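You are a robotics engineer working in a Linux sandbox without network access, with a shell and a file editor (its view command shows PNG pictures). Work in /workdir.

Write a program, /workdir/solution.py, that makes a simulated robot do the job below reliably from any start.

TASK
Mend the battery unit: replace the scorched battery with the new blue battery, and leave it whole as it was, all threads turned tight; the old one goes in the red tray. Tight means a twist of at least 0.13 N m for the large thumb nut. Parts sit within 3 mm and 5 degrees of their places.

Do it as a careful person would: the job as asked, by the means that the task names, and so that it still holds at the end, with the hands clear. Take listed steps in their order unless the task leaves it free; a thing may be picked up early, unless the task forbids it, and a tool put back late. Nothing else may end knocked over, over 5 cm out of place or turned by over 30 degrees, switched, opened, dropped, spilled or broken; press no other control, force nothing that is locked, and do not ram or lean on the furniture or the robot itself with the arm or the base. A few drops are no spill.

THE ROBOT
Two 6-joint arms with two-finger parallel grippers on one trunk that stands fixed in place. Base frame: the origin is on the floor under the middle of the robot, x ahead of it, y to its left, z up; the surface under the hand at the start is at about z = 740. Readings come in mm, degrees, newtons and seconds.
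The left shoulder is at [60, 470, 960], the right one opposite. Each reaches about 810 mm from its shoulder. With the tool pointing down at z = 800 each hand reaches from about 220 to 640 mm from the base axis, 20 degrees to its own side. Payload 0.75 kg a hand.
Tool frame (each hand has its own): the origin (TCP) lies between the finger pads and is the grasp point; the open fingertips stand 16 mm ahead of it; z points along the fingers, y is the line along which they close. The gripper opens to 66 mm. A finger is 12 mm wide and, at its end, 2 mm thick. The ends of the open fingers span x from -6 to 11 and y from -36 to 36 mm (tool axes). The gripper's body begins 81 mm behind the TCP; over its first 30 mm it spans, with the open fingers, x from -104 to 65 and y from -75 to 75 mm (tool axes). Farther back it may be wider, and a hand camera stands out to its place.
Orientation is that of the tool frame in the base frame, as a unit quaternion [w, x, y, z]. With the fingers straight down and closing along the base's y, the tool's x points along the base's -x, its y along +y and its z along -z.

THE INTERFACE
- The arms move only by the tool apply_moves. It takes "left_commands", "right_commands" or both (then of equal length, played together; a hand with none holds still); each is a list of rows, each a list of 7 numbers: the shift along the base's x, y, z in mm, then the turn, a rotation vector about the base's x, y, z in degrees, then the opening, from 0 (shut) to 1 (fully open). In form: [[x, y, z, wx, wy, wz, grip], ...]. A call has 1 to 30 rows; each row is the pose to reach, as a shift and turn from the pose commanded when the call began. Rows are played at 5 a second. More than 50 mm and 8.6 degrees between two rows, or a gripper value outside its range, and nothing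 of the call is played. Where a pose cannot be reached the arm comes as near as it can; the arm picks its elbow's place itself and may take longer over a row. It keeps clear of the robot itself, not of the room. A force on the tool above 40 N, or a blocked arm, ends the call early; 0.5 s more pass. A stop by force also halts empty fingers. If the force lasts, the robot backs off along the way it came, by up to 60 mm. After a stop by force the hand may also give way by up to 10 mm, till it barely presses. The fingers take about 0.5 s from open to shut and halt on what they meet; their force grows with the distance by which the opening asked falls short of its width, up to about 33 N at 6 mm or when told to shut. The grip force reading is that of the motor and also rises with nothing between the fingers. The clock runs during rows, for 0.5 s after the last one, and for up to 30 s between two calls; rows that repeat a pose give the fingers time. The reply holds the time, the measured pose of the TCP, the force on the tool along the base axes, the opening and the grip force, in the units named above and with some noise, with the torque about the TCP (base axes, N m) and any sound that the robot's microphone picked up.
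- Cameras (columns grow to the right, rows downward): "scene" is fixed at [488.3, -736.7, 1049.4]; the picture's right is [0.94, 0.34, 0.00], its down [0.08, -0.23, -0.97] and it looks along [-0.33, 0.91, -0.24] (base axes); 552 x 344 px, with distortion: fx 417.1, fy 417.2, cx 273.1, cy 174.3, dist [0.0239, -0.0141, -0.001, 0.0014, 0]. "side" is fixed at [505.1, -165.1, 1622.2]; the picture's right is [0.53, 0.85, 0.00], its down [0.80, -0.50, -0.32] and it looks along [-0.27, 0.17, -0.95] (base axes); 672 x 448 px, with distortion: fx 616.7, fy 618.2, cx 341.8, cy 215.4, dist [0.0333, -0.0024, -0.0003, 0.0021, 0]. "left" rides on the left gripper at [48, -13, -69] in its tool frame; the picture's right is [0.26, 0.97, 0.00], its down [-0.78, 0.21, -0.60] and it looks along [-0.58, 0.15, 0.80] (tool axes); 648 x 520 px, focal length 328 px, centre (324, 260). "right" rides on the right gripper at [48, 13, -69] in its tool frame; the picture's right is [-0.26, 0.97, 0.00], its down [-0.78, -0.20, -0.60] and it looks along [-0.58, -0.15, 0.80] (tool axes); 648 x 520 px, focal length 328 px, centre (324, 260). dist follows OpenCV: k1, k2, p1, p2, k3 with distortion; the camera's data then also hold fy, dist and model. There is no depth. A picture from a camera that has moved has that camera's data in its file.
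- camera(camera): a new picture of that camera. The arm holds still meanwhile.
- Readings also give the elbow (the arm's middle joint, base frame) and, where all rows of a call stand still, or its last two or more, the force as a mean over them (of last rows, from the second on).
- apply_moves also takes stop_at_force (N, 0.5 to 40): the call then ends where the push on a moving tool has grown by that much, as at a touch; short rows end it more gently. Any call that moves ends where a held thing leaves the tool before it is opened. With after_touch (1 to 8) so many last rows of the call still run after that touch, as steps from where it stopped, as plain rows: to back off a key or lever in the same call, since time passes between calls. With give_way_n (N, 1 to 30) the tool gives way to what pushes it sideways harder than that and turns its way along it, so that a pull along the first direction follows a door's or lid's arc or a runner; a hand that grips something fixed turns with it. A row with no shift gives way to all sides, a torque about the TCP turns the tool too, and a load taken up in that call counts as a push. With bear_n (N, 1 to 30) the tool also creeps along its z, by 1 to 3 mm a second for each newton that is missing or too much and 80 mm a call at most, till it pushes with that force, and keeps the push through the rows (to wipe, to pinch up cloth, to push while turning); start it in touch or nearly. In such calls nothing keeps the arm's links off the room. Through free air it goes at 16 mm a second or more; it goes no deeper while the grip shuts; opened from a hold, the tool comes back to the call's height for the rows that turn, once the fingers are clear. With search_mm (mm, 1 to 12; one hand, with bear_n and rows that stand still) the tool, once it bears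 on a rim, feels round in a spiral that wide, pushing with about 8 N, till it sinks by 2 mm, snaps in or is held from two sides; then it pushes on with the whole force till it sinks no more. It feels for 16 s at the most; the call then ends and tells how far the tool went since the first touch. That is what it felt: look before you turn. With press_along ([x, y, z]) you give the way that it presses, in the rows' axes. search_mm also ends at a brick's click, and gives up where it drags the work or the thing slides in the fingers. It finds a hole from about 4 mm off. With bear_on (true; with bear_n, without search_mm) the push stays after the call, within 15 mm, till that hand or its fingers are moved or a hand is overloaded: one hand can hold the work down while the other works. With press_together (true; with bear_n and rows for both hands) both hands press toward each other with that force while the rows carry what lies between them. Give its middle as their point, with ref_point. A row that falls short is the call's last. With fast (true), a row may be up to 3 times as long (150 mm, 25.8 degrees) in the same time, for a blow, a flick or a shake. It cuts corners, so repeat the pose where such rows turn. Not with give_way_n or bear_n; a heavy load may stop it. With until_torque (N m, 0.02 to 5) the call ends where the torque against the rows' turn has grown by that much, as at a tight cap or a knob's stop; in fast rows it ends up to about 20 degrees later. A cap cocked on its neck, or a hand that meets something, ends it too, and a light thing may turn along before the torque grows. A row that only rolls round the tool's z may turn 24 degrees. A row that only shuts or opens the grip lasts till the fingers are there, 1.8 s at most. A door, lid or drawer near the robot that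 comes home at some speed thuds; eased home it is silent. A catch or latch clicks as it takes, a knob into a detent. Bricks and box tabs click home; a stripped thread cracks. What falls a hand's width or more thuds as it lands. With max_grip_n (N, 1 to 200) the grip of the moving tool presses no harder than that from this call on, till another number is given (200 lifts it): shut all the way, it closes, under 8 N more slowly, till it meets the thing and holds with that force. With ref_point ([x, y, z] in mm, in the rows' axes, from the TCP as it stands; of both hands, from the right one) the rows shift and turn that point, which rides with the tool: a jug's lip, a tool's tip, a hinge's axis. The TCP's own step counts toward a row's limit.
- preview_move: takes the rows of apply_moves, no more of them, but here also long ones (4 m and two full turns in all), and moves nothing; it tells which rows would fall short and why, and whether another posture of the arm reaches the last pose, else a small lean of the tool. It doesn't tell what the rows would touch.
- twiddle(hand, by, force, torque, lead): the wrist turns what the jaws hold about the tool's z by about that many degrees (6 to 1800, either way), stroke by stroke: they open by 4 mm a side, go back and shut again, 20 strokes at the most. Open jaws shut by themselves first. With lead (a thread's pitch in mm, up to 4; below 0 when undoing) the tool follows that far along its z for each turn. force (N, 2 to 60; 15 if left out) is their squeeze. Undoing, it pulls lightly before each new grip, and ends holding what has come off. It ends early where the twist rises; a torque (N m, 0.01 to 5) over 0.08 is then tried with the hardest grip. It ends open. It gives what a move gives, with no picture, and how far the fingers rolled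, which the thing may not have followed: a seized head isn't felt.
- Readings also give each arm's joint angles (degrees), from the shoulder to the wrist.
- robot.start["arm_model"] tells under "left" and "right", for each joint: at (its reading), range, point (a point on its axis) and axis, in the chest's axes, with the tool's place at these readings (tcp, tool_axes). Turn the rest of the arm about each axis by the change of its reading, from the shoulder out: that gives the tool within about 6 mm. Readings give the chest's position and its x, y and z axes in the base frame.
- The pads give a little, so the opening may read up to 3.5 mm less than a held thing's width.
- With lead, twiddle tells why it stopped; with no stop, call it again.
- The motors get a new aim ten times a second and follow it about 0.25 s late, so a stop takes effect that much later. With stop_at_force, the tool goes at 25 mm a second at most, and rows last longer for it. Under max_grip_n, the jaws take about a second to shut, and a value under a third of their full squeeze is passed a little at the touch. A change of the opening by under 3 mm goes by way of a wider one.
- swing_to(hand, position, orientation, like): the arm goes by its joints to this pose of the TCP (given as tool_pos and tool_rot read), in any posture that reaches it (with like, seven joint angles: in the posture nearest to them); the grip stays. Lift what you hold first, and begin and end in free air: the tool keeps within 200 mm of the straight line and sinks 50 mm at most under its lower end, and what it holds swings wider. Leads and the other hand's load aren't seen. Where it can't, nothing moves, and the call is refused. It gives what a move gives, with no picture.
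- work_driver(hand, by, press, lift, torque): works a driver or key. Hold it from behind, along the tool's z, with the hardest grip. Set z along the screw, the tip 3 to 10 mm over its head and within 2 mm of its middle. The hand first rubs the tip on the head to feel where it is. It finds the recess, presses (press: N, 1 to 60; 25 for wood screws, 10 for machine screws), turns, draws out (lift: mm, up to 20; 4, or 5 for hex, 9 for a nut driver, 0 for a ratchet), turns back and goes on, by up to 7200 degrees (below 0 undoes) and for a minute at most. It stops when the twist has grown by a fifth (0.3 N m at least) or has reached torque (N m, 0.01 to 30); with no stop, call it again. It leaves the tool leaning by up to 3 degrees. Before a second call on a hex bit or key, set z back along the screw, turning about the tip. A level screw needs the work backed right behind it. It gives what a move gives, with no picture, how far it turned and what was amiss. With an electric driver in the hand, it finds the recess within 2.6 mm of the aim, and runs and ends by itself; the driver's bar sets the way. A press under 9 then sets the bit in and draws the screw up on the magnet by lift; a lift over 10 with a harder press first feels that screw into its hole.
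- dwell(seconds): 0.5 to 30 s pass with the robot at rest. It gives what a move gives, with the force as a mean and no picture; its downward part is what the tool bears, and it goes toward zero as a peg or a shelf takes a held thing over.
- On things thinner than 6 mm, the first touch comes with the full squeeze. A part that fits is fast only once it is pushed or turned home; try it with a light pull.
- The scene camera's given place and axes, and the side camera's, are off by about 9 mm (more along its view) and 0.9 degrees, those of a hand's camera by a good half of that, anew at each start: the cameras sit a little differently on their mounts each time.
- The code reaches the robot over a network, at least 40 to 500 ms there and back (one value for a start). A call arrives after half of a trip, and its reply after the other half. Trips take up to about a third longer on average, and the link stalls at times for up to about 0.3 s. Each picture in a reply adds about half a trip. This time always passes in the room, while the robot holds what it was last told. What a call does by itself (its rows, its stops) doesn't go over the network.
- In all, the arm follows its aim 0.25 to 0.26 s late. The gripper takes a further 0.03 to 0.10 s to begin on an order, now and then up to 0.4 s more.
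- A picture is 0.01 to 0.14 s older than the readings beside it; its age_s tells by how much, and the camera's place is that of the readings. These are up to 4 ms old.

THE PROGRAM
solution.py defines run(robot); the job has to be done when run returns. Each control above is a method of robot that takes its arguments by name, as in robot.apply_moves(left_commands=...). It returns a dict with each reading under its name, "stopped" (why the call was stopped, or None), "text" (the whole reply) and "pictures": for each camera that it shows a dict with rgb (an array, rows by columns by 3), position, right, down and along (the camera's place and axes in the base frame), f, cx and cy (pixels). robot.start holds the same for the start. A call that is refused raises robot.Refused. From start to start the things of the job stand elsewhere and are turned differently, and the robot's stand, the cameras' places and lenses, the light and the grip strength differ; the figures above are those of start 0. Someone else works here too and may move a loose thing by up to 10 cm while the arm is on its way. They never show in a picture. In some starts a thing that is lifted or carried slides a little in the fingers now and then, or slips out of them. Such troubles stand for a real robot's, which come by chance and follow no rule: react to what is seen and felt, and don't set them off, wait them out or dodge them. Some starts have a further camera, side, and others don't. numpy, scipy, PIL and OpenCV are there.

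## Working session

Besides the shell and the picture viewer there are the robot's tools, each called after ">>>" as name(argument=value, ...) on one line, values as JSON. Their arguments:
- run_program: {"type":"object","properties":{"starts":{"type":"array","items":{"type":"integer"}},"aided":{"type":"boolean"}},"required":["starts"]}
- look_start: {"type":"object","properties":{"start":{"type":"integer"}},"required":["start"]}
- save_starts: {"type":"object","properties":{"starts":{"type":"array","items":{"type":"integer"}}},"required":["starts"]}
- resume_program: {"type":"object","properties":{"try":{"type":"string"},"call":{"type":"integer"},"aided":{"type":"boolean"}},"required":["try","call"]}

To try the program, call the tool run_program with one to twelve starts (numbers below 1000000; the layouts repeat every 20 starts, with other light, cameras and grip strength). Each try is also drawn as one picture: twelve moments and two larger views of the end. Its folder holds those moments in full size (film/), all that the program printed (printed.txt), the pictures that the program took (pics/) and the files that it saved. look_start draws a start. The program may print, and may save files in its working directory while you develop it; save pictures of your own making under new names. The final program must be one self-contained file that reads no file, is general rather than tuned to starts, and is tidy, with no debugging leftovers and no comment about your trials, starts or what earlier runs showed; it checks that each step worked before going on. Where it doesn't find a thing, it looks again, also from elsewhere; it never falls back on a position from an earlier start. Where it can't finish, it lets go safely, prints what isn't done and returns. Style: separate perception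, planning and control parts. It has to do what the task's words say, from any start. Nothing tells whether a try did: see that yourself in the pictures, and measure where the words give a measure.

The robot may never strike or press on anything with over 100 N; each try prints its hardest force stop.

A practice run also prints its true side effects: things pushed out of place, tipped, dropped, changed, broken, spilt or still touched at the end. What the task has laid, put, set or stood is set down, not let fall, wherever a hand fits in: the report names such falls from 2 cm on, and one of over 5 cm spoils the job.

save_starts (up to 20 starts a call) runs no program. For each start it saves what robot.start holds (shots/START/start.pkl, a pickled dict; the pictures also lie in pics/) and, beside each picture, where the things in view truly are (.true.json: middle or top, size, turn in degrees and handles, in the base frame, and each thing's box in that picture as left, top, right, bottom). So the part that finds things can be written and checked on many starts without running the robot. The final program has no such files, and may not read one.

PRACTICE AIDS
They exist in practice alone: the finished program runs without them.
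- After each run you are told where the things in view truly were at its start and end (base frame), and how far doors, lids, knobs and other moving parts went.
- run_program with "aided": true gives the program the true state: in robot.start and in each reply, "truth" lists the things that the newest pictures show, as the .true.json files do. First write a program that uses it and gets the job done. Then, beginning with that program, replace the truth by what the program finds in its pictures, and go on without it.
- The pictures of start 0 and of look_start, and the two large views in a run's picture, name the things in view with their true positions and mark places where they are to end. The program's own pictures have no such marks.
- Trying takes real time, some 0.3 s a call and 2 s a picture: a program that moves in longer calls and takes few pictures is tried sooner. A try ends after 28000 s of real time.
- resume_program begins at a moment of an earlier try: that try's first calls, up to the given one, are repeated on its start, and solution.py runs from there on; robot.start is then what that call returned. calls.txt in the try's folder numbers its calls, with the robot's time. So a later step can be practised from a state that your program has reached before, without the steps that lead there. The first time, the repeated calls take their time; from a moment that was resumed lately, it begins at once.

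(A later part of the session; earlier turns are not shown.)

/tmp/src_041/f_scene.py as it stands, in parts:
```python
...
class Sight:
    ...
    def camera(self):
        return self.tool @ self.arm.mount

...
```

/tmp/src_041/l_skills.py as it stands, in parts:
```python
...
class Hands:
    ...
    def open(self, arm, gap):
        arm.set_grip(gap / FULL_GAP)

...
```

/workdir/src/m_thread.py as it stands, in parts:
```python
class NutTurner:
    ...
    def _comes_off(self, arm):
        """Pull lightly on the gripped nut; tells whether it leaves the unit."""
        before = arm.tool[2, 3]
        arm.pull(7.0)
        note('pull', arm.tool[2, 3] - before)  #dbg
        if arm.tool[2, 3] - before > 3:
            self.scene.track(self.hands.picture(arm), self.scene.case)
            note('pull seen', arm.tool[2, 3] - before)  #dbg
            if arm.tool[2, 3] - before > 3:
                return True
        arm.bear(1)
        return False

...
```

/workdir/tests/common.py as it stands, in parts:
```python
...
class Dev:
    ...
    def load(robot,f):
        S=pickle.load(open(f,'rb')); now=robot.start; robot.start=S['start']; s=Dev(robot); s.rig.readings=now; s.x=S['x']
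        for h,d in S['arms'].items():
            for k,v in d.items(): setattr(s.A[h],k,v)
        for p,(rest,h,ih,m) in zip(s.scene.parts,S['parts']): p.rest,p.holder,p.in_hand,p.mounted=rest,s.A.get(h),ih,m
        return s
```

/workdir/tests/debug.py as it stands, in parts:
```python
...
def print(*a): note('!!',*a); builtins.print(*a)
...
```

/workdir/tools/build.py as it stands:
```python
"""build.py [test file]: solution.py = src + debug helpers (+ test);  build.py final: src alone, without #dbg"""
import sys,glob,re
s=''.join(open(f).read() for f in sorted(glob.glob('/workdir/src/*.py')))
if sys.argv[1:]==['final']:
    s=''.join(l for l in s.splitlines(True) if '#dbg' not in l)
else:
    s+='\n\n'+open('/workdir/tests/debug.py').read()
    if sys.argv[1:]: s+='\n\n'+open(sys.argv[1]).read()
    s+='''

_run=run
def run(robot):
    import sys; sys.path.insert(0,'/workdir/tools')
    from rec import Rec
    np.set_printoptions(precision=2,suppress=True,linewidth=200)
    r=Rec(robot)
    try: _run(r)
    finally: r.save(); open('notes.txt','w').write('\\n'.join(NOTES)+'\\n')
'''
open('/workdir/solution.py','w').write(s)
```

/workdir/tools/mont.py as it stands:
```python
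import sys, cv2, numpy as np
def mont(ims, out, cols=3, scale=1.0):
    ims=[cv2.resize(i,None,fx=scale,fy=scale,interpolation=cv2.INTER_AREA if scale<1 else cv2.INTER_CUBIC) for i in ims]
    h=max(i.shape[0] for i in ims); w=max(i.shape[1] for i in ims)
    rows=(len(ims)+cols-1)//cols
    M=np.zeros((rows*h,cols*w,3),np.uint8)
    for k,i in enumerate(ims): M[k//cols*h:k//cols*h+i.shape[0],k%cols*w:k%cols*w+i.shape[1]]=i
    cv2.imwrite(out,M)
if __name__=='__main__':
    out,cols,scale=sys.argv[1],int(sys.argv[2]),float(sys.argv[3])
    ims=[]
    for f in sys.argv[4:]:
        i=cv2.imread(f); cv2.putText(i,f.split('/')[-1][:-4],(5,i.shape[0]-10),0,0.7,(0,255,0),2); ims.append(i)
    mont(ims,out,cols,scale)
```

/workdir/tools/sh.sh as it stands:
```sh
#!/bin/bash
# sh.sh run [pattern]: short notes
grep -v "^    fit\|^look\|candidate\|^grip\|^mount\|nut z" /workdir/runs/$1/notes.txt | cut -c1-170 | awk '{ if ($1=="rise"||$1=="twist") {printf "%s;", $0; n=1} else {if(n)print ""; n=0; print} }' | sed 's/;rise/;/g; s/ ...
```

View /workdir/runs/042_start21/film.png

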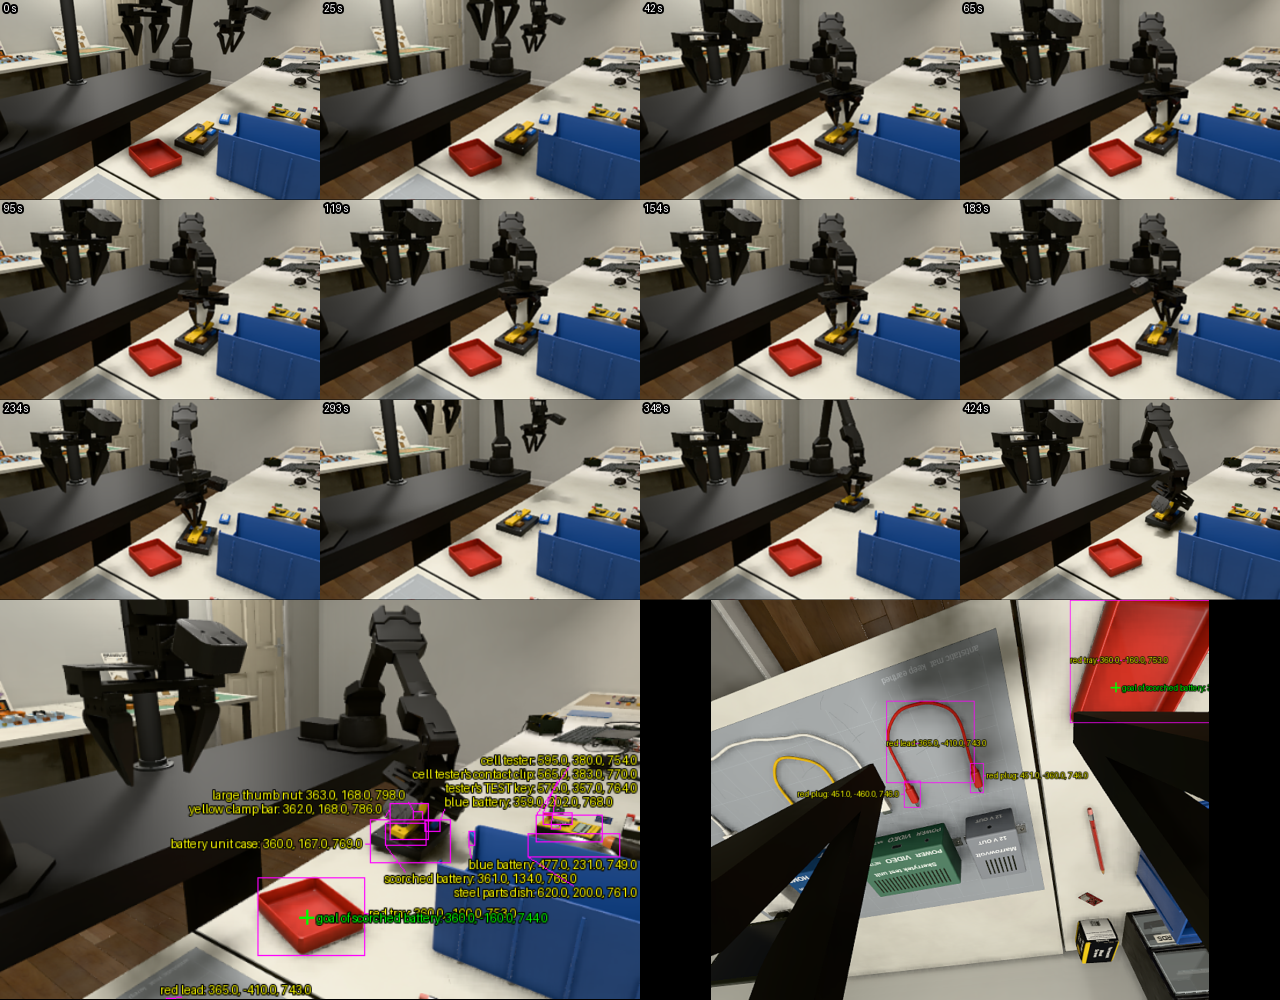

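```bash
cd /workdir; ls runs/042_start21; ls runs/042_start21/pics | head -80 | tr '\n' ' '; cut -c1-220 runs/042_start21/calls.txt | sed -n 15,135p
```

```text
calls.txt
film
film.png
pics
printed.txt
solution.py
000_left.json 000_left.png 000_right.json 000_right.png 000_scene.json 000_scene.png 000_side.json 000_side.png 006_left.json 006_left.png 008_left.json 008_left.png 010_left.json 010_left.png 016_right.json 016_right.png 018_right.json 018_right.png 020_right.json 020_right.png 027_left.json 027_left.png 031_left.json 031_left.png 046_left.json 046_left.png 060_left.json 060_left.png 070_left.json 070_left.png 080_left.json 080_left.png 090_left.json 090_left.png 099_left.json 099_left.png 111_left.json 111_left.png 118_left.json 118_left.png 124_left.json 124_left.png 127_left.json 127_left.png 129_left.json 129_left.png 131_left.json 131_left.png 134_left.json 134_left.png 136_left.json 136_left.png 139_left.json 139_left.png 146_left.json 146_left.png 151_left.json 151_left.png 154_left.json 154_left.png 156_left.json 156_left.png 158_left.json 158_left.png 161_left.json 161_left.png 163_left.json 163_left.png 169_left.json 169_left.png 171_left.json 171_left.png 173_left.json 173_left.png 178_right.json 178_right.png 180_right.json 180_right.png 182_right.json 182_right.png 15 22.7 s camera
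16 25.0 s apply_moves
17 25.1 s camera
18 30.1 s swing_to
19 36.9 s apply_moves
20 39.5 s apply_moves
21 39.6 s camera
22 42.2 s apply_moves
23 43.2 s apply_moves
24 43.4 s camera
25 45.8 s apply_moves
26 47.5 s apply_moves
27 49.1 s apply_moves
28 50.8 s apply_moves
29 52.4 s apply_moves
30 53.6 s apply_moves
31 57.7 s apply_moves
32 59.2 s apply_moves
33 60.8 s apply_moves
34 64.7 s apply_moves
35 64.8 s camera
36 67.2 s apply_moves
37 68.9 s apply_moves
38 70.5 s apply_moves
39 72.2 s apply_moves
40 73.8 s apply_moves
41 75.0 s apply_moves
42 78.9 s apply_moves
43 80.8 s apply_moves
44 82.4 s apply_moves
45 86.3 s apply_moves
46 86.4 s camera
47 88.8 s apply_moves
48 89.9 s apply_moves
49 91.1 s apply_moves
50 95.2 s apply_moves
51 96.6 s apply_moves
52 98.3 s apply_moves
53 102.2 s apply_moves
54 102.3 s camera
55 104.9 s apply_moves
56 106.0 s apply_moves
57 107.2 s apply_moves
58 111.2 s apply_moves
59 113.3 s apply_moves
60 115.0 s apply_moves
61 118.8 s apply_moves
62 119.0 s camera
63 121.6 s apply_moves
64 123.5 s apply_moves
65 124.8 s apply_moves
66 128.6 s apply_moves
67 130.5 s apply_moves
68 132.2 s apply_moves
69 136.0 s apply_moves
70 136.2 s camera
71 138.6 s apply_moves
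72 139.7 s apply_moves
73 140.9 s apply_moves
74 144.8 s apply_moves
75 145.8 s apply_moves
76 147.5 s apply_moves
77 151.3 s apply_moves
78 151.4 s camera
79 153.9 s apply_moves
80 154.9 s apply_moves
81 156.2 s apply_moves
82 160.0 s apply_moves
83 161.7 s apply_moves
84 162.9 s apply_moves
85 164.0 s apply_moves
86 165.6 s apply_moves
87 169.5 s apply_moves
88 169.6 s camera
89 172.1 s apply_moves
90 173.1 s apply_moves
91 174.4 s apply_moves
92 176.2 s apply_moves
93 177.8 s apply_moves
94 177.9 s camera
95 180.8 s apply_moves
96 182.7 s apply_moves
97 189.8 s apply_moves
98 190.9 s apply_moves
99 191.0 s camera
100 193.8 s apply_moves
101 193.9 s camera
102 197.0 s apply_moves
103 197.2 s camera
104 202.8 s apply_moves
105 202.9 s camera
106 208.5 s apply_moves
107 208.6 s camera
108 217.1 s apply_moves
109 217.2 s camera
110 221.5 s apply_moves
111 221.7 s camera
112 226.3 s apply_moves
113 228.0 s apply_moves
114 229.5 s apply_moves
115 232.2 s apply_moves
116 234.2 s apply_moves
117 234.4 s camera
118 238.1 s apply_moves
119 238.9 s apply_moves
120 240.8 s apply_moves
121 244.1 s apply_moves
122 244.2 s camera
123 246.9 s apply_moves
124 247.1 s camera
125 250.3 s apply_moves
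126 250.5 s camera
127 257.2 s apply_moves
128 257.3 s camera
129 262.5 s apply_moves
130 262.7 s camera
131 268.8 s apply_moves
132 269.0 s camera
133 275.6 s apply_moves
134 276.5 s swing_to
135 277.5 s apply_moves
```

```bash
cd /workdir; python3 tools/build.py; cat tools/rec.py tools/dev.py tools/crop.py tools/tr.py
```

```text
import pickle
class Rec:
    """Development wrapper: records every call and reply."""
    def __init__(s, robot):
        s._r=robot; s.start=robot.start; s.Refused=robot.Refused; s.log=[('start',{},robot.start)]
    def __getattr__(s, name):
        f=getattr(s._r,name)
        def call(**k):
            r=f(**k); s.log.append((name,k,r)); return r
        return call
    def save(s):
        import copy
        out=[]
        for n,k,r in s.log:
            r=dict(r)
            if r.get('pictures'): r['pictures']={c:{a:b for a,b in p.items() if a!='rgb'} for c,p in r['pictures'].items()}
            out.append((n,k,r))
        pickle.dump(out,open('log.pkl','wb'))
import sys,glob,json,pickle,os
sys.path.insert(0,'/workdir/tools')
import numpy as np, cv2
np.set_printoptions(precision=2,suppress=True,linewidth=220)
from mont import mont
def load_src(g):
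    for f in sorted(glob.glob('/workdir/src/*.py')): exec(compile(open(f).read(),f,'exec'),g)
def load_run(run):
    """list of (call number, camera name, picture dict, latest readings, truth)"""
    L=pickle.load(open(run+'/log.pkl','rb'))
    F=[f for f in sorted(glob.glob(run+'/pics/*.png'),key=lambda f:int(os.path.basename(f).split('_')[0])) if not os.path.basename(f).startswith('000_')]
    out=[];last=L[0][2];k=len(F)-sum(len(r.get('pictures') or {}) for n,kw,r in L[1:])
    for i,(n,kw,r) in enumerate(L):
        if 'left_tool_pos' in r: last=r
        if i and r.get('pictures'):
            for c,p in r['pictures'].items():
                p=dict(p); assert F[k].endswith(c+'.png'),(F[k],c); p['rgb']=cv2.imread(F[k])[...,::-1]; p['file']=F[k]; k+=1
                out.append((i,c,p,last,r.get('truth')))
    return L,out
class FakeRobot:
    class Refused(Exception): pass
    def __init__(s,start): s.start=start; s.log=[0]
def replay(g,run):
    """job, and sights of all pictures of a run (arm error zero, mounts from the last snapshot)"""
    L,P=load_run(run); F=sorted(glob.glob(run+'/snap_*.pkl'),key=lambda f:int(f.split('_')[-1][:-4]))
    job=g['Job'](FakeRobot(pickle.load(open(F[0],'rb'))['start'] if F else L[0][2])); A={a.side:a for a in job.arms}
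    if F:
        for a,d in zip(job.arms,pickle.load(open(F[-1],'rb'))['arms']): a.mount=d['mount']
    S={}
    for i,c,p,last,t in P:
        job.hands.rig.readings=last; S[i]=g['Sight'](g['View'](p),A[c]); S[i].file=p['file']; S[i].truth=t
    return job,S,L
def overlay(g,job,sight,parts,im=None):
    im=cv2.imread(sight.file) if im is None else im
    for part in parts:
        o=job.scene._outline(sight,job.scene._placed(part,part.pose))
        for x,y in sight.view.project(g['carry'](g['inverse'](sight.camera),o.points)):
            if 0<=x<2000 and 0<=y<2000: cv2.circle(im,(int(x*16),int(y*16)),12,(0,255,0),-1,cv2.LINE_AA,4)
    return im
"""crop.py run name call...: crops about the true place of a thing (by the stated camera)"""
from dev import *
L,P=load_run('../runs/'+sys.argv[1]); name=sys.argv[2]; ims=[]
want=list(map(int,sys.argv[3:]))
for i,c,p,l,t in P:
    if want and i not in want: continue
    T=[x for x in t or [] if name in x['name'] and 'centre' in x]
    if not T: continue
    d=np.array(T[0]['centre'])-p['position']; z=d@p['along']; u=p['f']*(d@p['right'])/z+p['cx']; v=p['f']*(d@p['down'])/z+p['cy']
    r=int(p['f']*(max(T[0]['size'])*0.7+22)/z); im=cv2.copyMakeBorder(cv2.imread(p['file']),300,300,300,300,0)
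    if not(0<u<648 and 0<v<520): continue
    cr=cv2.resize(im[int(v)+300-r:int(v)+300+r,int(u)+300-r:int(u)+300+r],(300,300),interpolation=cv2.INTER_CUBIC)
    cv2.putText(cr,'%d z%d t%d'%(i,z,T[0].get('tilt',0)),(5,20),0,0.6,(0,160,0),2); ims.append(cr)
mont(ims[:20],'../view/a.jpg',5,1)
"""tr.py run name: the true track of a thing"""
from dev import *
L=pickle.load(open('../runs/'+sys.argv[1]+'/log.pkl','rb')); last=None
for i,(n,k,r) in enumerate(L):
    if n=='camera':
        for x in r.get('truth') or []:
            if sys.argv[2] in x['name'] and 'centre' in x and (len(sys.argv)<4 or x['centre'][2]<int(sys.argv[3])):
                s=(x['centre'],x.get('tilt',0))
                if s!=last: print(i,'(%d %d %d) t%d'%(*s[0],s[1]),end='; ')
                last=s
print()
```

>>> run_program(starts=[21], aided=true)

```text
start 21: the program ran to its end; ended at 670 s after 371 calls; force stops 0; side effects: none; picture: runs/043_start21/film.png
truly, at the start (base frame, mm): blue battery middle [415.0, 44.0, 763.0], turned -90.0 degrees; blue battery middle [421.0, 207.0, 749.0], turned -166.0 degrees; yellow clamp bar middle [415.0, 10.0, 778.0], turned -90.0 degrees; large thumb nut middle [415.0, 10.0, 789.0], turned -90.0 degrees; scorched battery middle [415.0, -24.0, 763.0], turned -90.0 degrees; red tray top [360.0, -160.0, 744.0], turned -110.0 degrees; red tray middle [360.0, -160.0, 753.0], turned -110.0 degrees; insulating tape middle [545.0, 90.0, 749.0], turned -90.0 degrees; tester's TEST key middle [575.0, 357.0, 764.0], slid to -0.0 (shut 0.0, open 2.0); cell tester's contact clip middle [565.0, 383.0, 770.0], turned to -0.0 degrees (shut 0.0, open 100.0); battery unit case middle [415.0, 10.0, 765.0], turned -90.0 degrees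; steel parts dish middle [620.0, 200.0, 761.0], turned -90.0 degrees; cell tester middle [595.0, 380.0, 754.0], turned -96.0 degrees; red plug middle [451.0, -360.0, 746.0], turned -90.0 degrees; red lead middle [365.0, -410.0, 743.0]; rechargeable cell middle [588.0, 475.0, 742.0], turned -66.0 degrees
truly, at the end (base frame, mm): blue battery middle [415.0, 46.0, 763.0], turned -91.0 degrees; blue battery middle [414.0, -21.0, 763.0], turned -91.0 degrees; yellow clamp bar middle [415.0, 12.0, 778.0], turned -91.0 degrees; large thumb nut middle [415.0, 13.0, 789.0], turned 75.0 degrees; scorched battery middle [362.0, -158.0, 753.0], turned -110.0 degrees; red tray top [360.0, -160.0, 744.0], turned -110.0 degrees; red lead middle [365.0, -410.0, 743.0]; red plug middle [451.0, -360.0, 746.0], turned -90.0 degrees; red tray middle [360.0, -160.0, 753.0], turned -110.0 degrees; red plug middle [451.0, -460.0, 746.0], turned -90.0 degrees; cell tester's contact clip middle [565.0, 383.0, 770.0], turned to -0.0 degrees (shut 0.0, open 100.0); tester's TEST key middle [575.0, 357.0, 764.0], slid to -0.0 (shut 0.0, open 2.0); cell tester middle [595.0, 380.0, 754.0], turned -96.0 degrees; small circuit board middle [550.0, 520.0, 744.0], turned -83.0 degrees; rechargeable cell middle [588.0, 475.0, 742.0], turned -66.0 degrees; battery unit case middle [415.0, 13.0, 765.0], turned -91.0 degrees
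truly, parts that move: tester's TEST key slides from 0 (shut) to 2 (open) mm: -0 at the start, -0 to -0 on the way, -0 at the end; cell tester's contact clip turns from 0 (shut) to 100 (open) degrees: -0 at the start, -0 to -0 on the way, -0 at the end
The thumb nut is tight at about 0.35 N m.
The battery unit is mended.
```

```bash
cd /workdir/tools; cat mont.py; python3 - <<'E'
import cv2,glob
from mont import mont
ims=[]
for n in ['099','111','118','124','127','139','146','151','154']:
    im=cv2.imread(f'../runs/042_start21/pics/{n}_left.png'); cv2.putText(im,n,(10,30),0,1,(0,160,0),2); ims.append(im)
mont(ims,'../view/a.jpg',3,0.7)
E
for r in ../runs/0[2-4]*; do [ -f $r/notes.txt ] && echo $(basename $r) $(grep -h "^pull\|^on stud" $r/notes.txt | sed 's/pull seen/s/; s/pull//; s/on stud.*/|/'); done | grep " "
```

```text
import sys, cv2, numpy as np
def mont(ims, out, cols=3, scale=1.0):
    ims=[cv2.resize(i,None,fx=scale,fy=scale,interpolation=cv2.INTER_AREA if scale<1 else cv2.INTER_CUBIC) for i in ims]
    h=max(i.shape[0] for i in ims); w=max(i.shape[1] for i in ims)
    rows=(len(ims)+cols-1)//cols
    M=np.zeros((rows*h,cols*w,3),np.uint8)
    for k,i in enumerate(ims): M[k//cols*h:k//cols*h+i.shape[0],k%cols*w:k%cols*w+i.shape[1]]=i
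    cv2.imwrite(out,M)
if __name__=='__main__':
    out,cols,scale=sys.argv[1],int(sys.argv[2]),float(sys.argv[3])
    ims=[]
    for f in sys.argv[4:]:
        i=cv2.imread(f); cv2.putText(i,f.split('/')[-1][:-4],(5,i.shape[0]-10),0,0.7,(0,255,0),2); ims.append(i)
    mont(ims,out,cols,scale)
021_start0 1.30 1.50 10.60 | 0.30
022_start1 7.70 s 7.91
022_start19 6.50 s 6.77 | 0.30
022_start4 7.00 s 6.63
022_start5 5.70 s 5.83 | 0.40
023_start1 5.97 s 6.00 | 0.10
023_start19 1.49 1.30 6.63 s 6.69 | 0.18
023_start4 7.83 s 7.82 | 0.03
027_start2 5.69 s 5.93 | -0.04
027_start3 7.91 s 7.85 | 0.32
027_start6 5.39 s 5.22
027_start7 7.37 s 7.43 | 0.75
028_start10 7.30 s 7.21 | 0.20
028_start11 8.24 s 8.14 | -0.10
028_start12 0.18 6.17 s 6.37 | 0.13
028_start13 7.15 s 7.30
028_start8 8.65 s 8.74
028_start9 5.86 s 5.97 | 0.01
030_start8 | -0.01
040_start14 1.41 7.60 s 7.45 | -0.01
040_start15 6.08 s 6.16 | 0.11
041_start13 1.10 4.36 s 4.44 | 1.17
041_start16 8.78 s 8.79 | 0.20
041_start17 6.03 s 6.12 | 0.19
041_start18 3.42 s 3.60 | -0.00
041_start6 8.99 s 8.77 | 0.30
041_start8 7.76 s 7.61
043_start21 5.68 s 6.44 | 0.09
```

View /workdir/view/a.jpg

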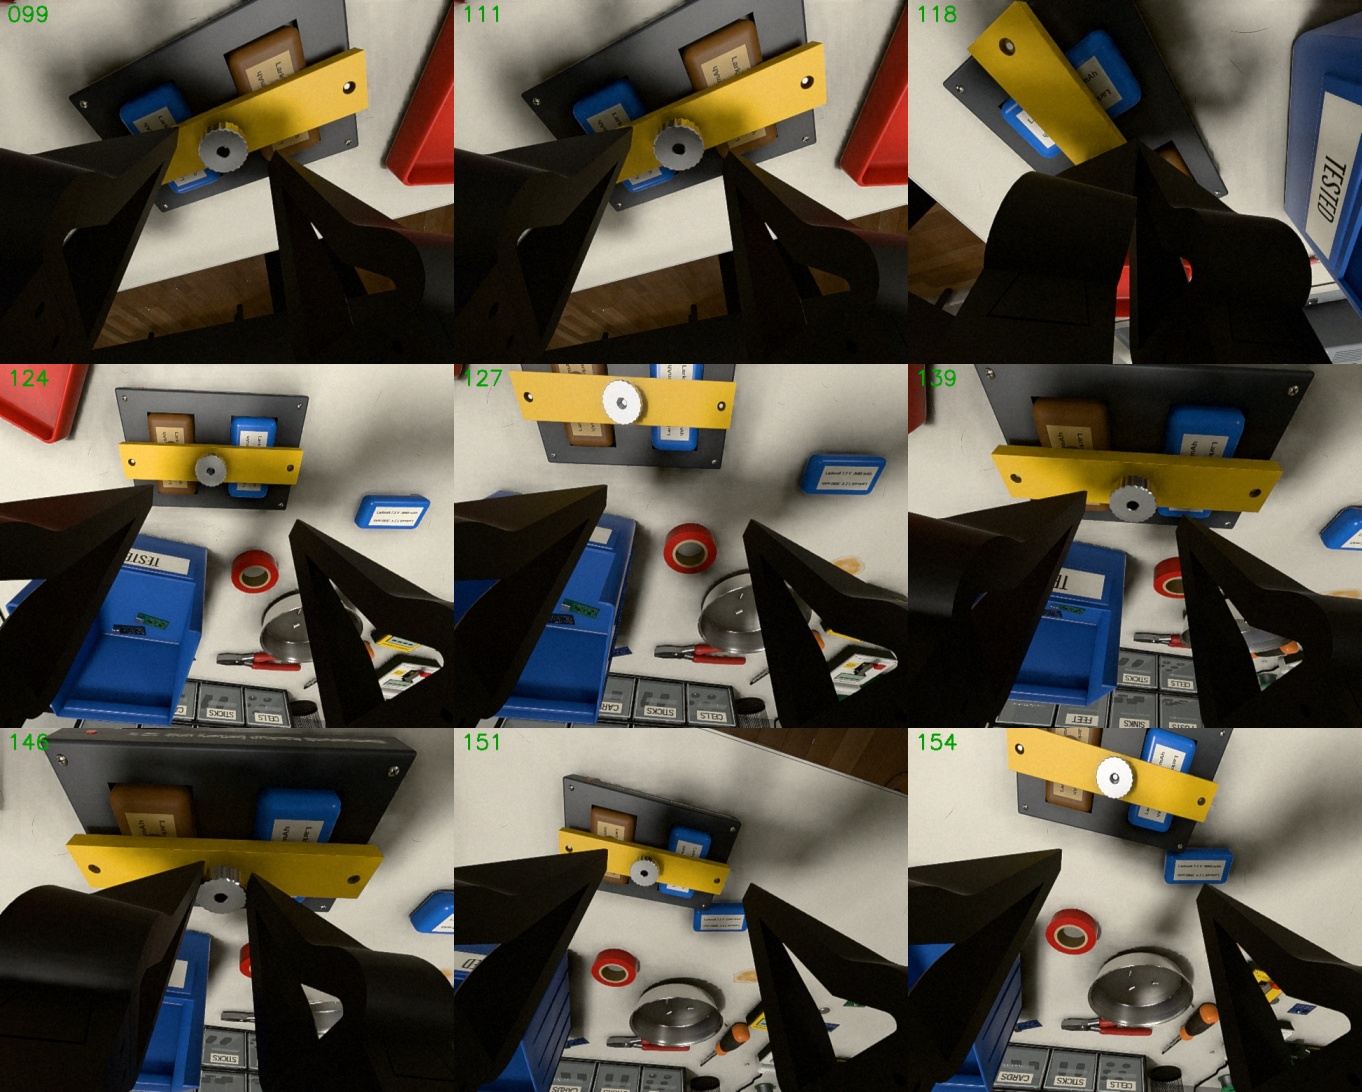

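```bash
cd /workdir/tools; ls ../runs/042_start21/film; python3 - <<'E'
import cv2,glob
from mont import mont
F=sorted(glob.glob('../runs/042_start21/film/*'))
ims=[cv2.imread(f) for f in F[6:10]]
print(ims[0].shape)
h,w=ims[0].shape[:2]
mont([i[int(h*.3):,int(w*.35):int(w*.85)] for i in ims],'../view/a.jpg',4,1.2)
E
cat > ../tests/t1.py <<'E'
def run(robot):
    s=robot.start
    print({k:s[k] for k in s if k.startswith('left') or k in('stopped',)})
    print(s.get('text','')[:600])
E
cd ..; python3 tools/build.py tests/t1.py
```

```text
00_0s.png
01_25s.png
02_42s.png
03_65s.png
04_95s.png
05_119s.png
06_154s.png
07_183s.png
08_234s.png
09_293s.png
10_348s.png
11_424s.png
(400, 640, 3)
```

View /workdir/view/a.jpg

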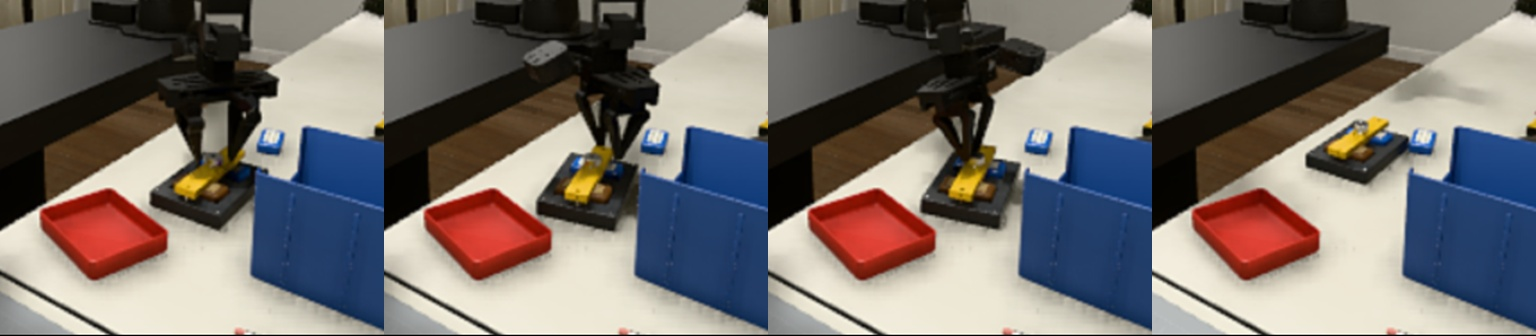

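>>> resume_program(try="042_start21", call=92, aided=true)

```text
start 21: the program ran to its end; ended at 176 s after 0 calls; force stops 0; side effects: none; picture: runs/044_start21/film.png
truly, at the start (base frame, mm): blue battery middle [415.0, 44.0, 763.0], turned -90.0 degrees; blue battery middle [421.0, 207.0, 749.0], turned -166.0 degrees; yellow clamp bar middle [415.0, 10.0, 778.0], turned -90.0 degrees; large thumb nut middle [415.0, 10.0, 789.0], turned -90.0 degrees; scorched battery middle [415.0, -24.0, 763.0], turned -90.0 degrees; red tray top [360.0, -160.0, 744.0], turned -110.0 degrees; red tray middle [360.0, -160.0, 753.0], turned -110.0 degrees; insulating tape middle [545.0, 90.0, 749.0], turned -90.0 degrees; tester's TEST key middle [575.0, 357.0, 764.0], slid to -0.0 (shut 0.0, open 2.0); cell tester's contact clip middle [565.0, 383.0, 770.0], turned to -0.0 degrees (shut 0.0, open 100.0); battery unit case middle [415.0, 10.0, 765.0], turned -90.0 degrees; steel parts dish middle [620.0, 200.0, 761.0], turned -90.0 degrees; cell tester middle [595.0, 380.0, 754.0], turned -96.0 degrees; red plug middle [451.0, -360.0, 746.0], turned -90.0 degrees; red lead middle [365.0, -410.0, 743.0]; rechargeable cell middle [588.0, 475.0, 742.0], turned -66.0 degrees
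truly, at the end (base frame, mm): blue battery middle [404.0, 36.0, 763.0], turned -77.0 degrees; blue battery middle [421.0, 207.0, 749.0], turned -166.0 degrees; yellow clamp bar middle [411.0, 3.0, 778.0], turned -77.0 degrees; large thumb nut middle [411.0, 3.0, 794.0], turned -36.0 degrees; scorched battery middle [418.0, -30.0, 763.0], turned -77.0 degrees; red tray top [360.0, -160.0, 744.0], turned -110.0 degrees; battery unit case middle [411.0, 3.0, 765.0], turned -77.0 degrees; insulating tape middle [545.0, 90.0, 749.0], turned -90.0 degrees; red tray middle [360.0, -160.0, 753.0], turned -110.0 degrees; parts bin middle [640.0, -50.0, 802.0], turned -90.0 degrees; red lead middle [365.0, -410.0, 743.0]; steel parts dish middle [620.0, 200.0, 761.0], turned -90.0 degrees; used adapter board middle [695.0, -35.0, 748.0], turned -104.0 degrees; red plug middle [451.0, -360.0, 746.0], turned -90.0 degrees; pencil middle [635.0, -195.0, 744.0], turned 8.0 degrees; red plug middle [451.0, -460.0, 746.0], turned -90.0 degrees
truly, parts that move: tester's TEST key slides from 0 (shut) to 2 (open) mm: -0 at the start, -0 to -0 on the way, -0 at the end; cell tester's contact clip turns from 0 (shut) to 100 (open) degrees: -0 at the start, -0 to -0 on the way, -0 at the end
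{'stopped': 'stopped in row 6 (left hand): the held thing left the tool; the commanded pose is now the measured one', 'left_tool_pos': [428.7, 17.0, 804.2], 'left_tool_rot': [-0.011, 0.88, 0.475, 0.005], 'left_wrist_force': [2.6, -3.9, 0.3], 'left_ft_torque': [0.1, 0.09, 0.02], 'left_finger_gap': 0.0, 'left_gripper_force': 24.0, 'left_joint angles': [51.2, 61.3, 0.0, 38.0, -0.9, 81.8, -72.1], 'left_elbow': [242.9, 243.0, 1051.9], "left joints allow a turn about the tool's z of": [100.0, -240.0]}
time_s: 176.2
left_tool_pos: [428.7, 17.0, 804.2]
left_tool_rot: [-0.011, 0.88, 0.475, 0.005]
left_wrist_force: [2.6, -3.9, 0.3]
left_ft_torque: [0.1, 0.09, 0.02]
left_finger_gap: 0.0
left_gripper_force: 24.0
left_joint angles: [51.2, 61.3, 0.0, 38.0, -0.9, 81.8, -72.1]
left_elbow: [242.9, 243.0, 1051.9]
right_tool_pos: [298.7, -330.4, 996.2]
right_tool_rot: [-0.006, 0.0, 1.0, -0.003]
right_wrist_force: [0.5, 0.4, -0.1]
right_ft_torque: [-0.01, 0.01, 0.0]
right_finger_gap: 66.0
right_gripper_force: 0.1
right_joint angles: [30.3, -13.6, 0.0, 117.0, 0.1, 77.4, 30.2]
right_elbow: [49.1, -475.9, 1
```

```bash
cd /workdir; cat > tests/t1.py <<'E'
def run(robot):
    def show(s):
        print(s['left_tool_pos'],s['left_finger_gap'],s['left_wrist_force'],s['left_ft_torque'],s['left_joint angles'],s.get('stopped'), [k for k in s if 'sound' in k or 'hear' in k])
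    def truth():
        r=robot.camera(camera='left')
        print('   ',[(x['name'][-4:],x['centre'],x.get('yaw',x.get('turn')),x.get('tilt',0)) for x in r['truth'] if ('nut' in x['name'] or 'case' in x['name'])])
    show(robot.start); truth()
    for k in range(12):
        r=robot.apply_moves(left_commands=[[0,0,0,0,0,15,0]]); show(r); truth()
        if r['stopped']: break
E
python3 tools/build.py tests/t1.py
```

```text
(no output)
```

>>> resume_program(try="042_start21", call=91, aided=true)

```text
start 21: the program ran to its end; ended at 188 s after 25 calls; force stops 0; side effects: bu nut is still touched; picture: runs/045_start21/film.png
truly, at the start (base frame, mm): blue battery middle [415.0, 44.0, 763.0], turned -90.0 degrees; blue battery middle [421.0, 207.0, 749.0], turned -166.0 degrees; yellow clamp bar middle [415.0, 10.0, 778.0], turned -90.0 degrees; large thumb nut middle [415.0, 10.0, 789.0], turned -90.0 degrees; scorched battery middle [415.0, -24.0, 763.0], turned -90.0 degrees; red tray top [360.0, -160.0, 744.0], turned -110.0 degrees; red tray middle [360.0, -160.0, 753.0], turned -110.0 degrees; insulating tape middle [545.0, 90.0, 749.0], turned -90.0 degrees; tester's TEST key middle [575.0, 357.0, 764.0], slid to -0.0 (shut 0.0, open 2.0); cell tester's contact clip middle [565.0, 383.0, 770.0], turned to -0.0 degrees (shut 0.0, open 100.0); battery unit case middle [415.0, 10.0, 765.0], turned -90.0 degrees; steel parts dish middle [620.0, 200.0, 761.0], turned -90.0 degrees; cell tester middle [595.0, 380.0, 754.0], turned -96.0 degrees; red plug middle [451.0, -360.0, 746.0], turned -90.0 degrees; red lead middle [365.0, -410.0, 743.0]; rechargeable cell middle [588.0, 475.0, 742.0], turned -66.0 degrees
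truly, at the end (base frame, mm): blue battery middle [416.0, 42.0, 763.0], turned -90.0 degrees; blue battery middle [421.0, 207.0, 749.0], turned -166.0 degrees; yellow clamp bar middle [416.0, 8.0, 778.0], turned -90.0 degrees; large thumb nut middle [420.0, 4.0, 796.0], turned 161.0 degrees; scorched battery middle [416.0, -26.0, 763.0], turned -90.0 degrees; red tray top [360.0, -160.0, 744.0], turned -110.0 degrees; battery unit case middle [416.0, 8.0, 765.0], turned -90.0 degrees; insulating tape middle [545.0, 90.0, 749.0], turned -90.0 degrees; red tray middle [360.0, -160.0, 753.0], turned -110.0 degrees; parts bin middle [640.0, -50.0, 802.0], turned -90.0 degrees; red lead middle [365.0, -410.0, 743.0]; used adapter board middle [695.0, -35.0, 748.0], turned -104.0 degrees; steel parts dish middle [620.0, 200.0, 761.0], turned -90.0 degrees; red plug middle [451.0, -360.0, 746.0], turned -90.0 degrees; pencil middle [635.0, -195.0, 744.0], turned 8.0 degrees; red plug middle [451.0, -460.0, 746.0], turned -90.0 degrees
truly, parts that move: tester's TEST key slides from 0 (shut) to 2 (open) mm: -0 at the start, -0 to -0 on the way, -0 at the end; cell tester's contact clip turns from 0 (shut) to 100 (open) degrees: -0 at the start, -0 to -0 on the way, -0 at the end
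nut', [417.0, 8.0, 794.0], -19.0, 1), ('case', [416.0, 8.0, 765.0], -90.0, 0)]
[421.5, 10.2, 807.8] 21.4 [-6.9, 8.5, 1.8] [0.08, 0.0, -0.03] [52.1, 61.3, 0.0, 37.2, -0.7, 82.5, -150.3] None []
    [(' nut', [418.0, 7.0, 798.0], -4.0, 1), ('case', [416.0, 8.0, 765.0], -90.0, 0)]
[421.6, 10.0, 808.4] 21.4 [-13.6, 16.2, 0.4] [-0.18, -0.21, -0.03] [52.1, 61.4, 0.0, 36.9, -0.7, 82.7, -135.4] None []
    [(' nut', [418.0, 6.0, 798.0], 11.0, 1), ('case', [416.0, 8.0, 765.0], -90.0, 0)]
[421.5, 10.1, 808.1] 21.4 [-13.6, 17.0, 1.0] [-0.19, -0.24, -0.03] [52.1, 61.5, 0.0, 36.7, -0.7, 82.9, -120.3] None []
    [(' nut', [417.0, 6.0, 798.0], 26.0, 1), ('case', [416.0, 8.0, 765.0], -90.0, 0)]
[421.3, 9.7, 806.4] 21.4 [6.2, -7.2, 0.8] [0.26, 0.07, -0.01] [52.1, 62.0, 0.0, 36.0, -0.8, 83.2, -105.2] None []
    [(' nut', [417.0, 5.0, 796.0], 41.0, 0), ('case', [416.0, 8.0, 765.0], -90.0, 0)]
[421.2, 9.5, 808.0] 21.4 [-3.2, 3.1, 1.7] [0.32, 0.09, 0.02] [52.1, 62.1, 0.0, 35.6, -0.7, 83.8, -90.2] None []
    [(' nut', [417.0, 5.0, 798.0], 56.0, 0), ('case', [416.0, 8.0, 765.0], -90.0, 0)]
[420.8, 9.7, 808.4] 21.4 [-13.9, 18.1, 0.9] [-0.18, -0.27, -0.02] [52.1, 62.3, 0.0, 35.0, -0.6, 84.4, -75.3] None []
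    [(' nut', [417.0, 5.0, 798.0], 71.0, 0), ('case', [416.0, 8.0, 765.0], -90.0, 0)]
[420.2, 9.9, 808.1] 21.4 [-12.7, 18.1, 1.1] [-0.13, -0.22, -0.02] [52.1, 62.5, 0.0, 34.7, -0.5, 84.7, -60.4] None []
    [(' nut', [417.0, 5.0, 798.0], 86.0, 1), ('case', [416.0, 8.0, 765.0], -90.0, 0)]
[420.1, 9.5, 808.0] 21.4 [-9.2, 10.9, -0.2] [-0.09, -0.13, -0.02] [52.1, 62.6, 0.0, 34.6, -0.4, 84.7, -45.4] None []
    [(' nut', [417.0, 4.0, 798.0], 101.0, 1), ('case', [416.0, 8.0, 765.0], -90.0, 0)]
[420.5, 8.6, 808.1] 21.4 [-13.6, 17.6, 1.4] [-0.15, -0.22, 0.02] [52.1, 63.2, 0.0, 33.4, -0.3, 85.5, -30.5] None []
    [(' nut', [418.0, 3.0, 798.0], 116.0, 1), ('case', [416.0, 8.0, 765.0], -90.0, 0)]
[420.2, 9.3, 806.8] 21.4 [-11.9, 15.2, 0.9] [-0.15, -0.23, 0.01] [52.0, 63.3, 0.0, 33.5, -0.2, 85.4, -15.6] None []
    [(' nut', [418.0, 4.0, 798.0], 131.0, 1), ('case', [416.0, 8.0, 765.0], -90.0, 0)]
[421.1, 8.8, 807.4] 21.4 [0.0, -0.3, 1.2] [0.31, 0.14, -0.01] [52.0, 63.2, 0.0, 33.4, 0.0, 85.4, -0.8] None []
    [(' nut', [419.0, 3.0, 798.0], 146.0, 1), ('case', [416.0, 8.0, 765.0], -90.0, 0)]
[421.5, 9.1, 805.4] 21.4 [13.2, -16.6, 4.3] [0.3, 0.08, -0.01] [51.8, 63.0, 0.0, 34.4, 0.3, 84.5, 14.0] None []
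    [(' nut', [420.0, 4.0, 796.0], 161.0, 1), ('case', [416.0, 8.0, 765.0], -90.0, 0)]
```

```bash
cd /workdir; head -4 runs/045_start21/printed.txt; cd tools; ./sh.sh 043_start21 | head -20; python3 - <<'E'
from dev import *
L=pickle.load(open('../runs/043_start21/log.pkl','rb'))
for i,(n,k,r) in enumerate(L[60:110],60):
    if n=='apply_moves': print(i,len(k['left_commands']),np.array(k['left_commands'][-1]),r['left_tool_pos'],r['left_finger_gap'],r['left_wrist_force'],r['left_joint angles'][1:4:2],r['stopped'])
    elif n=='camera': print(i,[(x['name'][-4:],x['centre'],x.get('tilt',0)) for x in r['truth'] if ('nut' in x['name'] or 'case' in x['name'])])
E
```

```text
[420.2, 10.8, 803.9] 21.4 [-1.7, 1.4, -0.1] [0.17, 0.11, -0.01] [52.1, 61.2, 0.0, 38.1, -0.5, 81.8, -164.9] None []
    [(' nut', [417.0, 8.0, 794.0], -19.0, 1), ('case', [416.0, 8.0, 765.0], -90.0, 0)]
[421.5, 10.2, 807.8] 21.4 [-6.9, 8.5, 1.8] [0.08, 0.0, -0.03] [52.1, 61.3, 0.0, 37.2, -0.7, 82.5, -150.3] None []
    [(' nut', [418.0, 7.0, 798.0], -4.0, 1), ('case', [416.0, 8.0, 765.0], -90.0, 0)]
== look over the bench 0 call 0 t 0.00
== take off the thumb nut 0 call 17 t 24.90
rise 0.23; 0.88; 1.53; 2.23; 3.01; 3.70; 4.33;
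pull 5.68
pull seen 6.44
in hand [ 0.45  0.34 11.58] [ 0.77 -0.41] 22.80
park thumb nut [-70. 130.   6.] -90.09 636.93
down thumb nut -0.36
    nut 0 0.96 [350.36 139.48 746.  ] 0.00 [0.]
   identify thumb nut [(0, np.float64(0.96), [350.0, 139.0, 746.0])]
== take off the clamp bar 0 call 99 t 192.90
at clamp bar [ 0.97 -0.74  0.24 -0.18 -0.1  -0.07]
in hand [ 1.72 -0.1  12.49] [-0.38  0.64] 27.40
park clamp bar [-90. 200.   5.] -30.26 169.42
down clamp bar -0.31
== lay the scorched battery in the tray 0 call 117 t 229.30
fetch scorched battery 0 right False 19 roll 127.00 tilt 0.00
at scorched battery [ 0.63  0.7   1.17  0.06 -0.1  -0.11]
in hand [18.71  0.04 17.28] [0.13 0.52] 36.10
down scorched battery 0.30
60 16 [-0.06 -0.01 -0.   -0.5   0.38 30.19  0.67] [417.9, 13.6, 815.5] 44.2 [-1.5, 0.5, -4.7] [59.5, 39.3] None
61 [(' nut', [415.0, 10.0, 792.0], 0), ('case', [415.0, 10.0, 765.0], 0)]
62 8 [ -2.46   4.52 -31.07   1.66   0.99  -0.15   0.67] [417.4, 14.5, 804.2] 44.2 [-1.6, 1.8, 3.5] [60.1, 40.2] None
63 1 [ 0.  0.  0.  0. -0.  0.  0.] [417.5, 14.2, 803.3] 22.5 [7.1, -9.1, 7.1] [60.1, 40.4] None
64 3 [ 1.11 -2.29  7.6  -0.93 -0.53  0.07  0.  ] [417.5, 14.2, 803.2] 22.5 [10.9, -12.9, 5.5] [60.0, 40.7] None
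65 17 [  0.06   0.01   0.     0.26   0.   -30.     0.  ] [418.0, 13.3, 803.8] 21.4 [9.8, -14.3, 1.7] [59.8, 40.9] None
66 1 [ 0.    0.    0.   -0.    0.    0.    0.67] [418.0, 13.3, 803.8] 44.4 [1.7, -1.5, 0.0] [59.8, 40.9] None
67 5 [ 1.97 -1.62 24.34 -0.56 -0.64 -0.15  0.67] [417.3, 14.7, 811.8] 44.4 [0.7, -1.9, -6.1] [59.4, 40.2] None
68 16 [-0.06 -0.01 -0.   -0.6   0.29 30.29  0.67] [419.3, 12.4, 822.5] 44.4 [0.1, 0.3, -1.8] [59.4, 38.2] None
69 [(' nut', [415.0, 10.0, 792.0], 0), ('case', [415.0, 10.0, 765.0], 0)]
70 9 [ -4.56   2.99 -31.3    1.52   1.19  -0.02   0.67] [417.2, 14.9, 804.5] 44.4 [-0.5, 1.3, 4.0] [59.8, 40.8] None
71 1 [ 0.  0.  0. -0. -0.  0.  0.] [417.0, 14.7, 803.6] 22.8 [6.5, -10.1, 5.9] [59.9, 40.8] None
72 3 [ 2.05 -0.67  6.93 -0.88 -0.48  0.08  0.  ] [416.9, 14.6, 803.6] 22.8 [-0.6, -0.9, 1.5] [59.9, 40.8] None
73 16 [  0.06   0.01   0.     0.23   0.05 -30.2    0.  ] [417.1, 14.9, 804.3] 22.3 [8.4, -11.1, 2.9] [59.6, 41.3] None
74 1 [ 0.    0.    0.   -0.    0.    0.    0.67] [417.1, 14.9, 804.3] 44.4 [1.4, -1.9, 0.2] [59.6, 41.2] None
75 5 [ 1.27 -0.54 16.38 -0.   -0.02 -0.07  0.67] [417.6, 14.3, 814.9] 44.4 [-7.2, 8.2, -3.1] [59.7, 38.9] None
76 16 [-0.06 -0.01 -0.   -0.24 -0.05 30.1   0.67] [418.6, 14.0, 815.3] 44.4 [10.5, -14.4, -0.1] [59.7, 39.0] None
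77 [(' nut', [415.0, 11.0, 793.0], 0), ('case', [415.0, 11.0, 765.0], 0)]
78 8 [ -4.03   1.85 -23.46   0.97   0.56   0.     0.67] [416.8, 15.6, 802.9] 44.4 [-5.8, 8.2, 2.0] [60.1, 40.6] None
79 5 [ 1.15 -2.31  3.09 -0.6  -0.16  0.06  0.67] [416.7, 14.4, 801.7] 44.4 [-4.6, 7.4, 1.5] [60.3, 40.2] None
80 5 [ 1.57 -0.77 10.9  -0.48 -0.66 -0.02  0.67] [416.1, 14.7, 800.9] 44.4 [15.1, -19.1, -2.8] [60.3, 40.5] None
81 5 [ 0.6  -0.09  2.35 -0.1  -0.23 -0.02  0.67] [416.0, 14.9, 801.5] 44.4 [1.9, -2.4, -4.6] [60.3, 40.5] None
82 5 [ 0.58 -0.16  2.53 -0.11 -0.22 -0.01  0.67] [416.8, 14.7, 802.3] 44.4 [14.5, -18.7, -4.0] [60.2, 40.5] None
83 1 [ 0.  0.  0.  0. -0.  0.  0.] [416.4, 15.0, 802.5] 22.8 [14.7, -18.7, -0.1] [60.1, 40.6] None
84 3 [ -2.34   1.93 -12.79   0.75   0.67   0.12   0.  ] [416.5, 15.1, 802.5] 22.8 [11.7, -13.9, 3.9] [60.0, 40.9] None
85 16 [  0.06   0.01   0.     0.26   0.27 -30.4    0.  ] [417.2, 15.0, 803.2] 22.8 [6.2, -7.6, 2.1] [59.9, 40.8] None
86 5 [ 4.78 -3.93 20.31 -1.7  -1.45 -0.12  0.  ] [418.7, 12.8, 808.8] 22.8 [15.5, -20.6, -4.3] [59.7, 40.2] None
87 [(' nut', [417.0, 8.0, 801.0], 1), ('case', [415.0, 11.0, 765.0], 0)]
88 10 [-0.01  1.11 12.83  0.2   0.17  0.15  0.  ] [419.0, 13.5, 820.5] 22.8 [0.5, -1.5, -7.8] [58.8, 39.6] None
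89 7 [ -2.89   4.33 -28.92   1.58   1.25   0.02   0.  ] [419.2, 13.6, 813.4] 22.8 [-4.5, 6.4, 1.7] [59.3, 40.1] None
90 [(' nut', [417.0, 9.0, 804.0], 1), ('case', [415.0, 11.0, 765.0], 0)]
91 30 [-68.45 126.68 -11.4   -0.92  -0.28 -90.26   0.  ] [349.2, 143.3, 793.0] 22.8 [8.9, -8.5, -5.6] [31.7, 97.8] None
92 1 [ 0.  0.  0. -0. -0.  0.  0.] [349.2, 143.3, 793.1] 22.8 [7.6, -8.9, -4.1] [31.7, 97.8] None
93 [(' nut', [347.0, 139.0, 783.0], 1), ('case', [415.0, 11.0, 765.0], 0)]
94 9 [ -3.64   2.63 -38.5    1.61   1.21  -0.42   0.  ] [349.0, 143.4, 767.7] 22.8 [0.4, -1.5, 3.4] [35.0, 98.0] None
95 11 [  0.14  -0.73 -13.94  -0.06  -0.03   0.16   0.  ] [348.8, 143.8, 755.8] 22.8 [-2.0, 4.3, 10.7] [36.4, 98.0] None
96 3 [ 3.5  -2.42 11.7  -0.98 -0.71 -0.16  0.  ] [348.7, 143.7, 755.8] 22.8 [1.3, -0.5, -3.9] [36.4, 98.0] None
97 1 [ 0.    0.    0.   -0.    0.   -0.    0.53] [348.7, 143.7, 755.9] 34.7 [-0.8, 1.2, 0.6] [36.4, 98.0] None
98 10 [ 2.57 -0.43 42.18 -0.61 -0.65  0.13  0.53] [349.9, 143.4, 793.4] 34.7 [2.2, -2.9, -6.2] [31.6, 98.0] None
99 [(' nut', [346.0, 139.0, 746.0], 0), ('case', [415.0, 11.0, 765.0], 0)]
100 25 [  61.38 -122.57   36.98    2.52    0.68   68.39    0.64] [417.2, 17.8, 842.4] 41.9 [2.0, -3.3, 3.8] [57.6, 37.8] None
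101 [(' nut', [346.0, 139.0, 746.0], 0), ('case', [415.0, 11.0, 765.0], 0)]
102 8 [  0.21   0.61 -34.28  -0.14  -0.32   0.19   0.64] [416.4, 18.9, 807.8] 41.9 [2.7, -1.9, 3.3] [58.7, 42.4] None
103 [(' nut', [346.0, 139.0, 746.0], 0), ('case', [415.0, 11.0, 765.0], 0)]
104 9 [  0.29  -0.4  -19.37  -0.11  -0.07  -0.11   0.64] [415.9, 19.8, 786.6] 41.9 [-6.8, 8.3, 3.6] [60.4, 43.2] None
105 5 [ 2.12 -3.63  6.53 -0.94 -0.41  0.01  0.64] [418.0, 16.7, 789.2] 41.9 [-9.4, 13.9, 0.1] [60.4, 42.5] None
106 1 [ 0.  0.  0.  0. -0. -0.  0.] [417.5, 16.2, 789.2] 27.4 [-5.1, 8.2, 1.6] [60.4, 42.5] None
107 10 [ 2.03 -2.13 28.68 -0.89 -0.8   0.05  0.  ] [416.6, 17.3, 799.1] 27.4 [2.3, -3.5, -7.8] [59.9, 41.7] None
108 8 [-1.13  1.92 10.84  0.58  0.35  0.11  0.  ] [415.7, 18.1, 809.8] 27.4 [6.4, -7.1, -6.5] [59.2, 40.9] None
109 [(' nut', [346.0, 139.0, 746.0], 0), ('case', [415.0, 11.0, 765.0], 0)]
```

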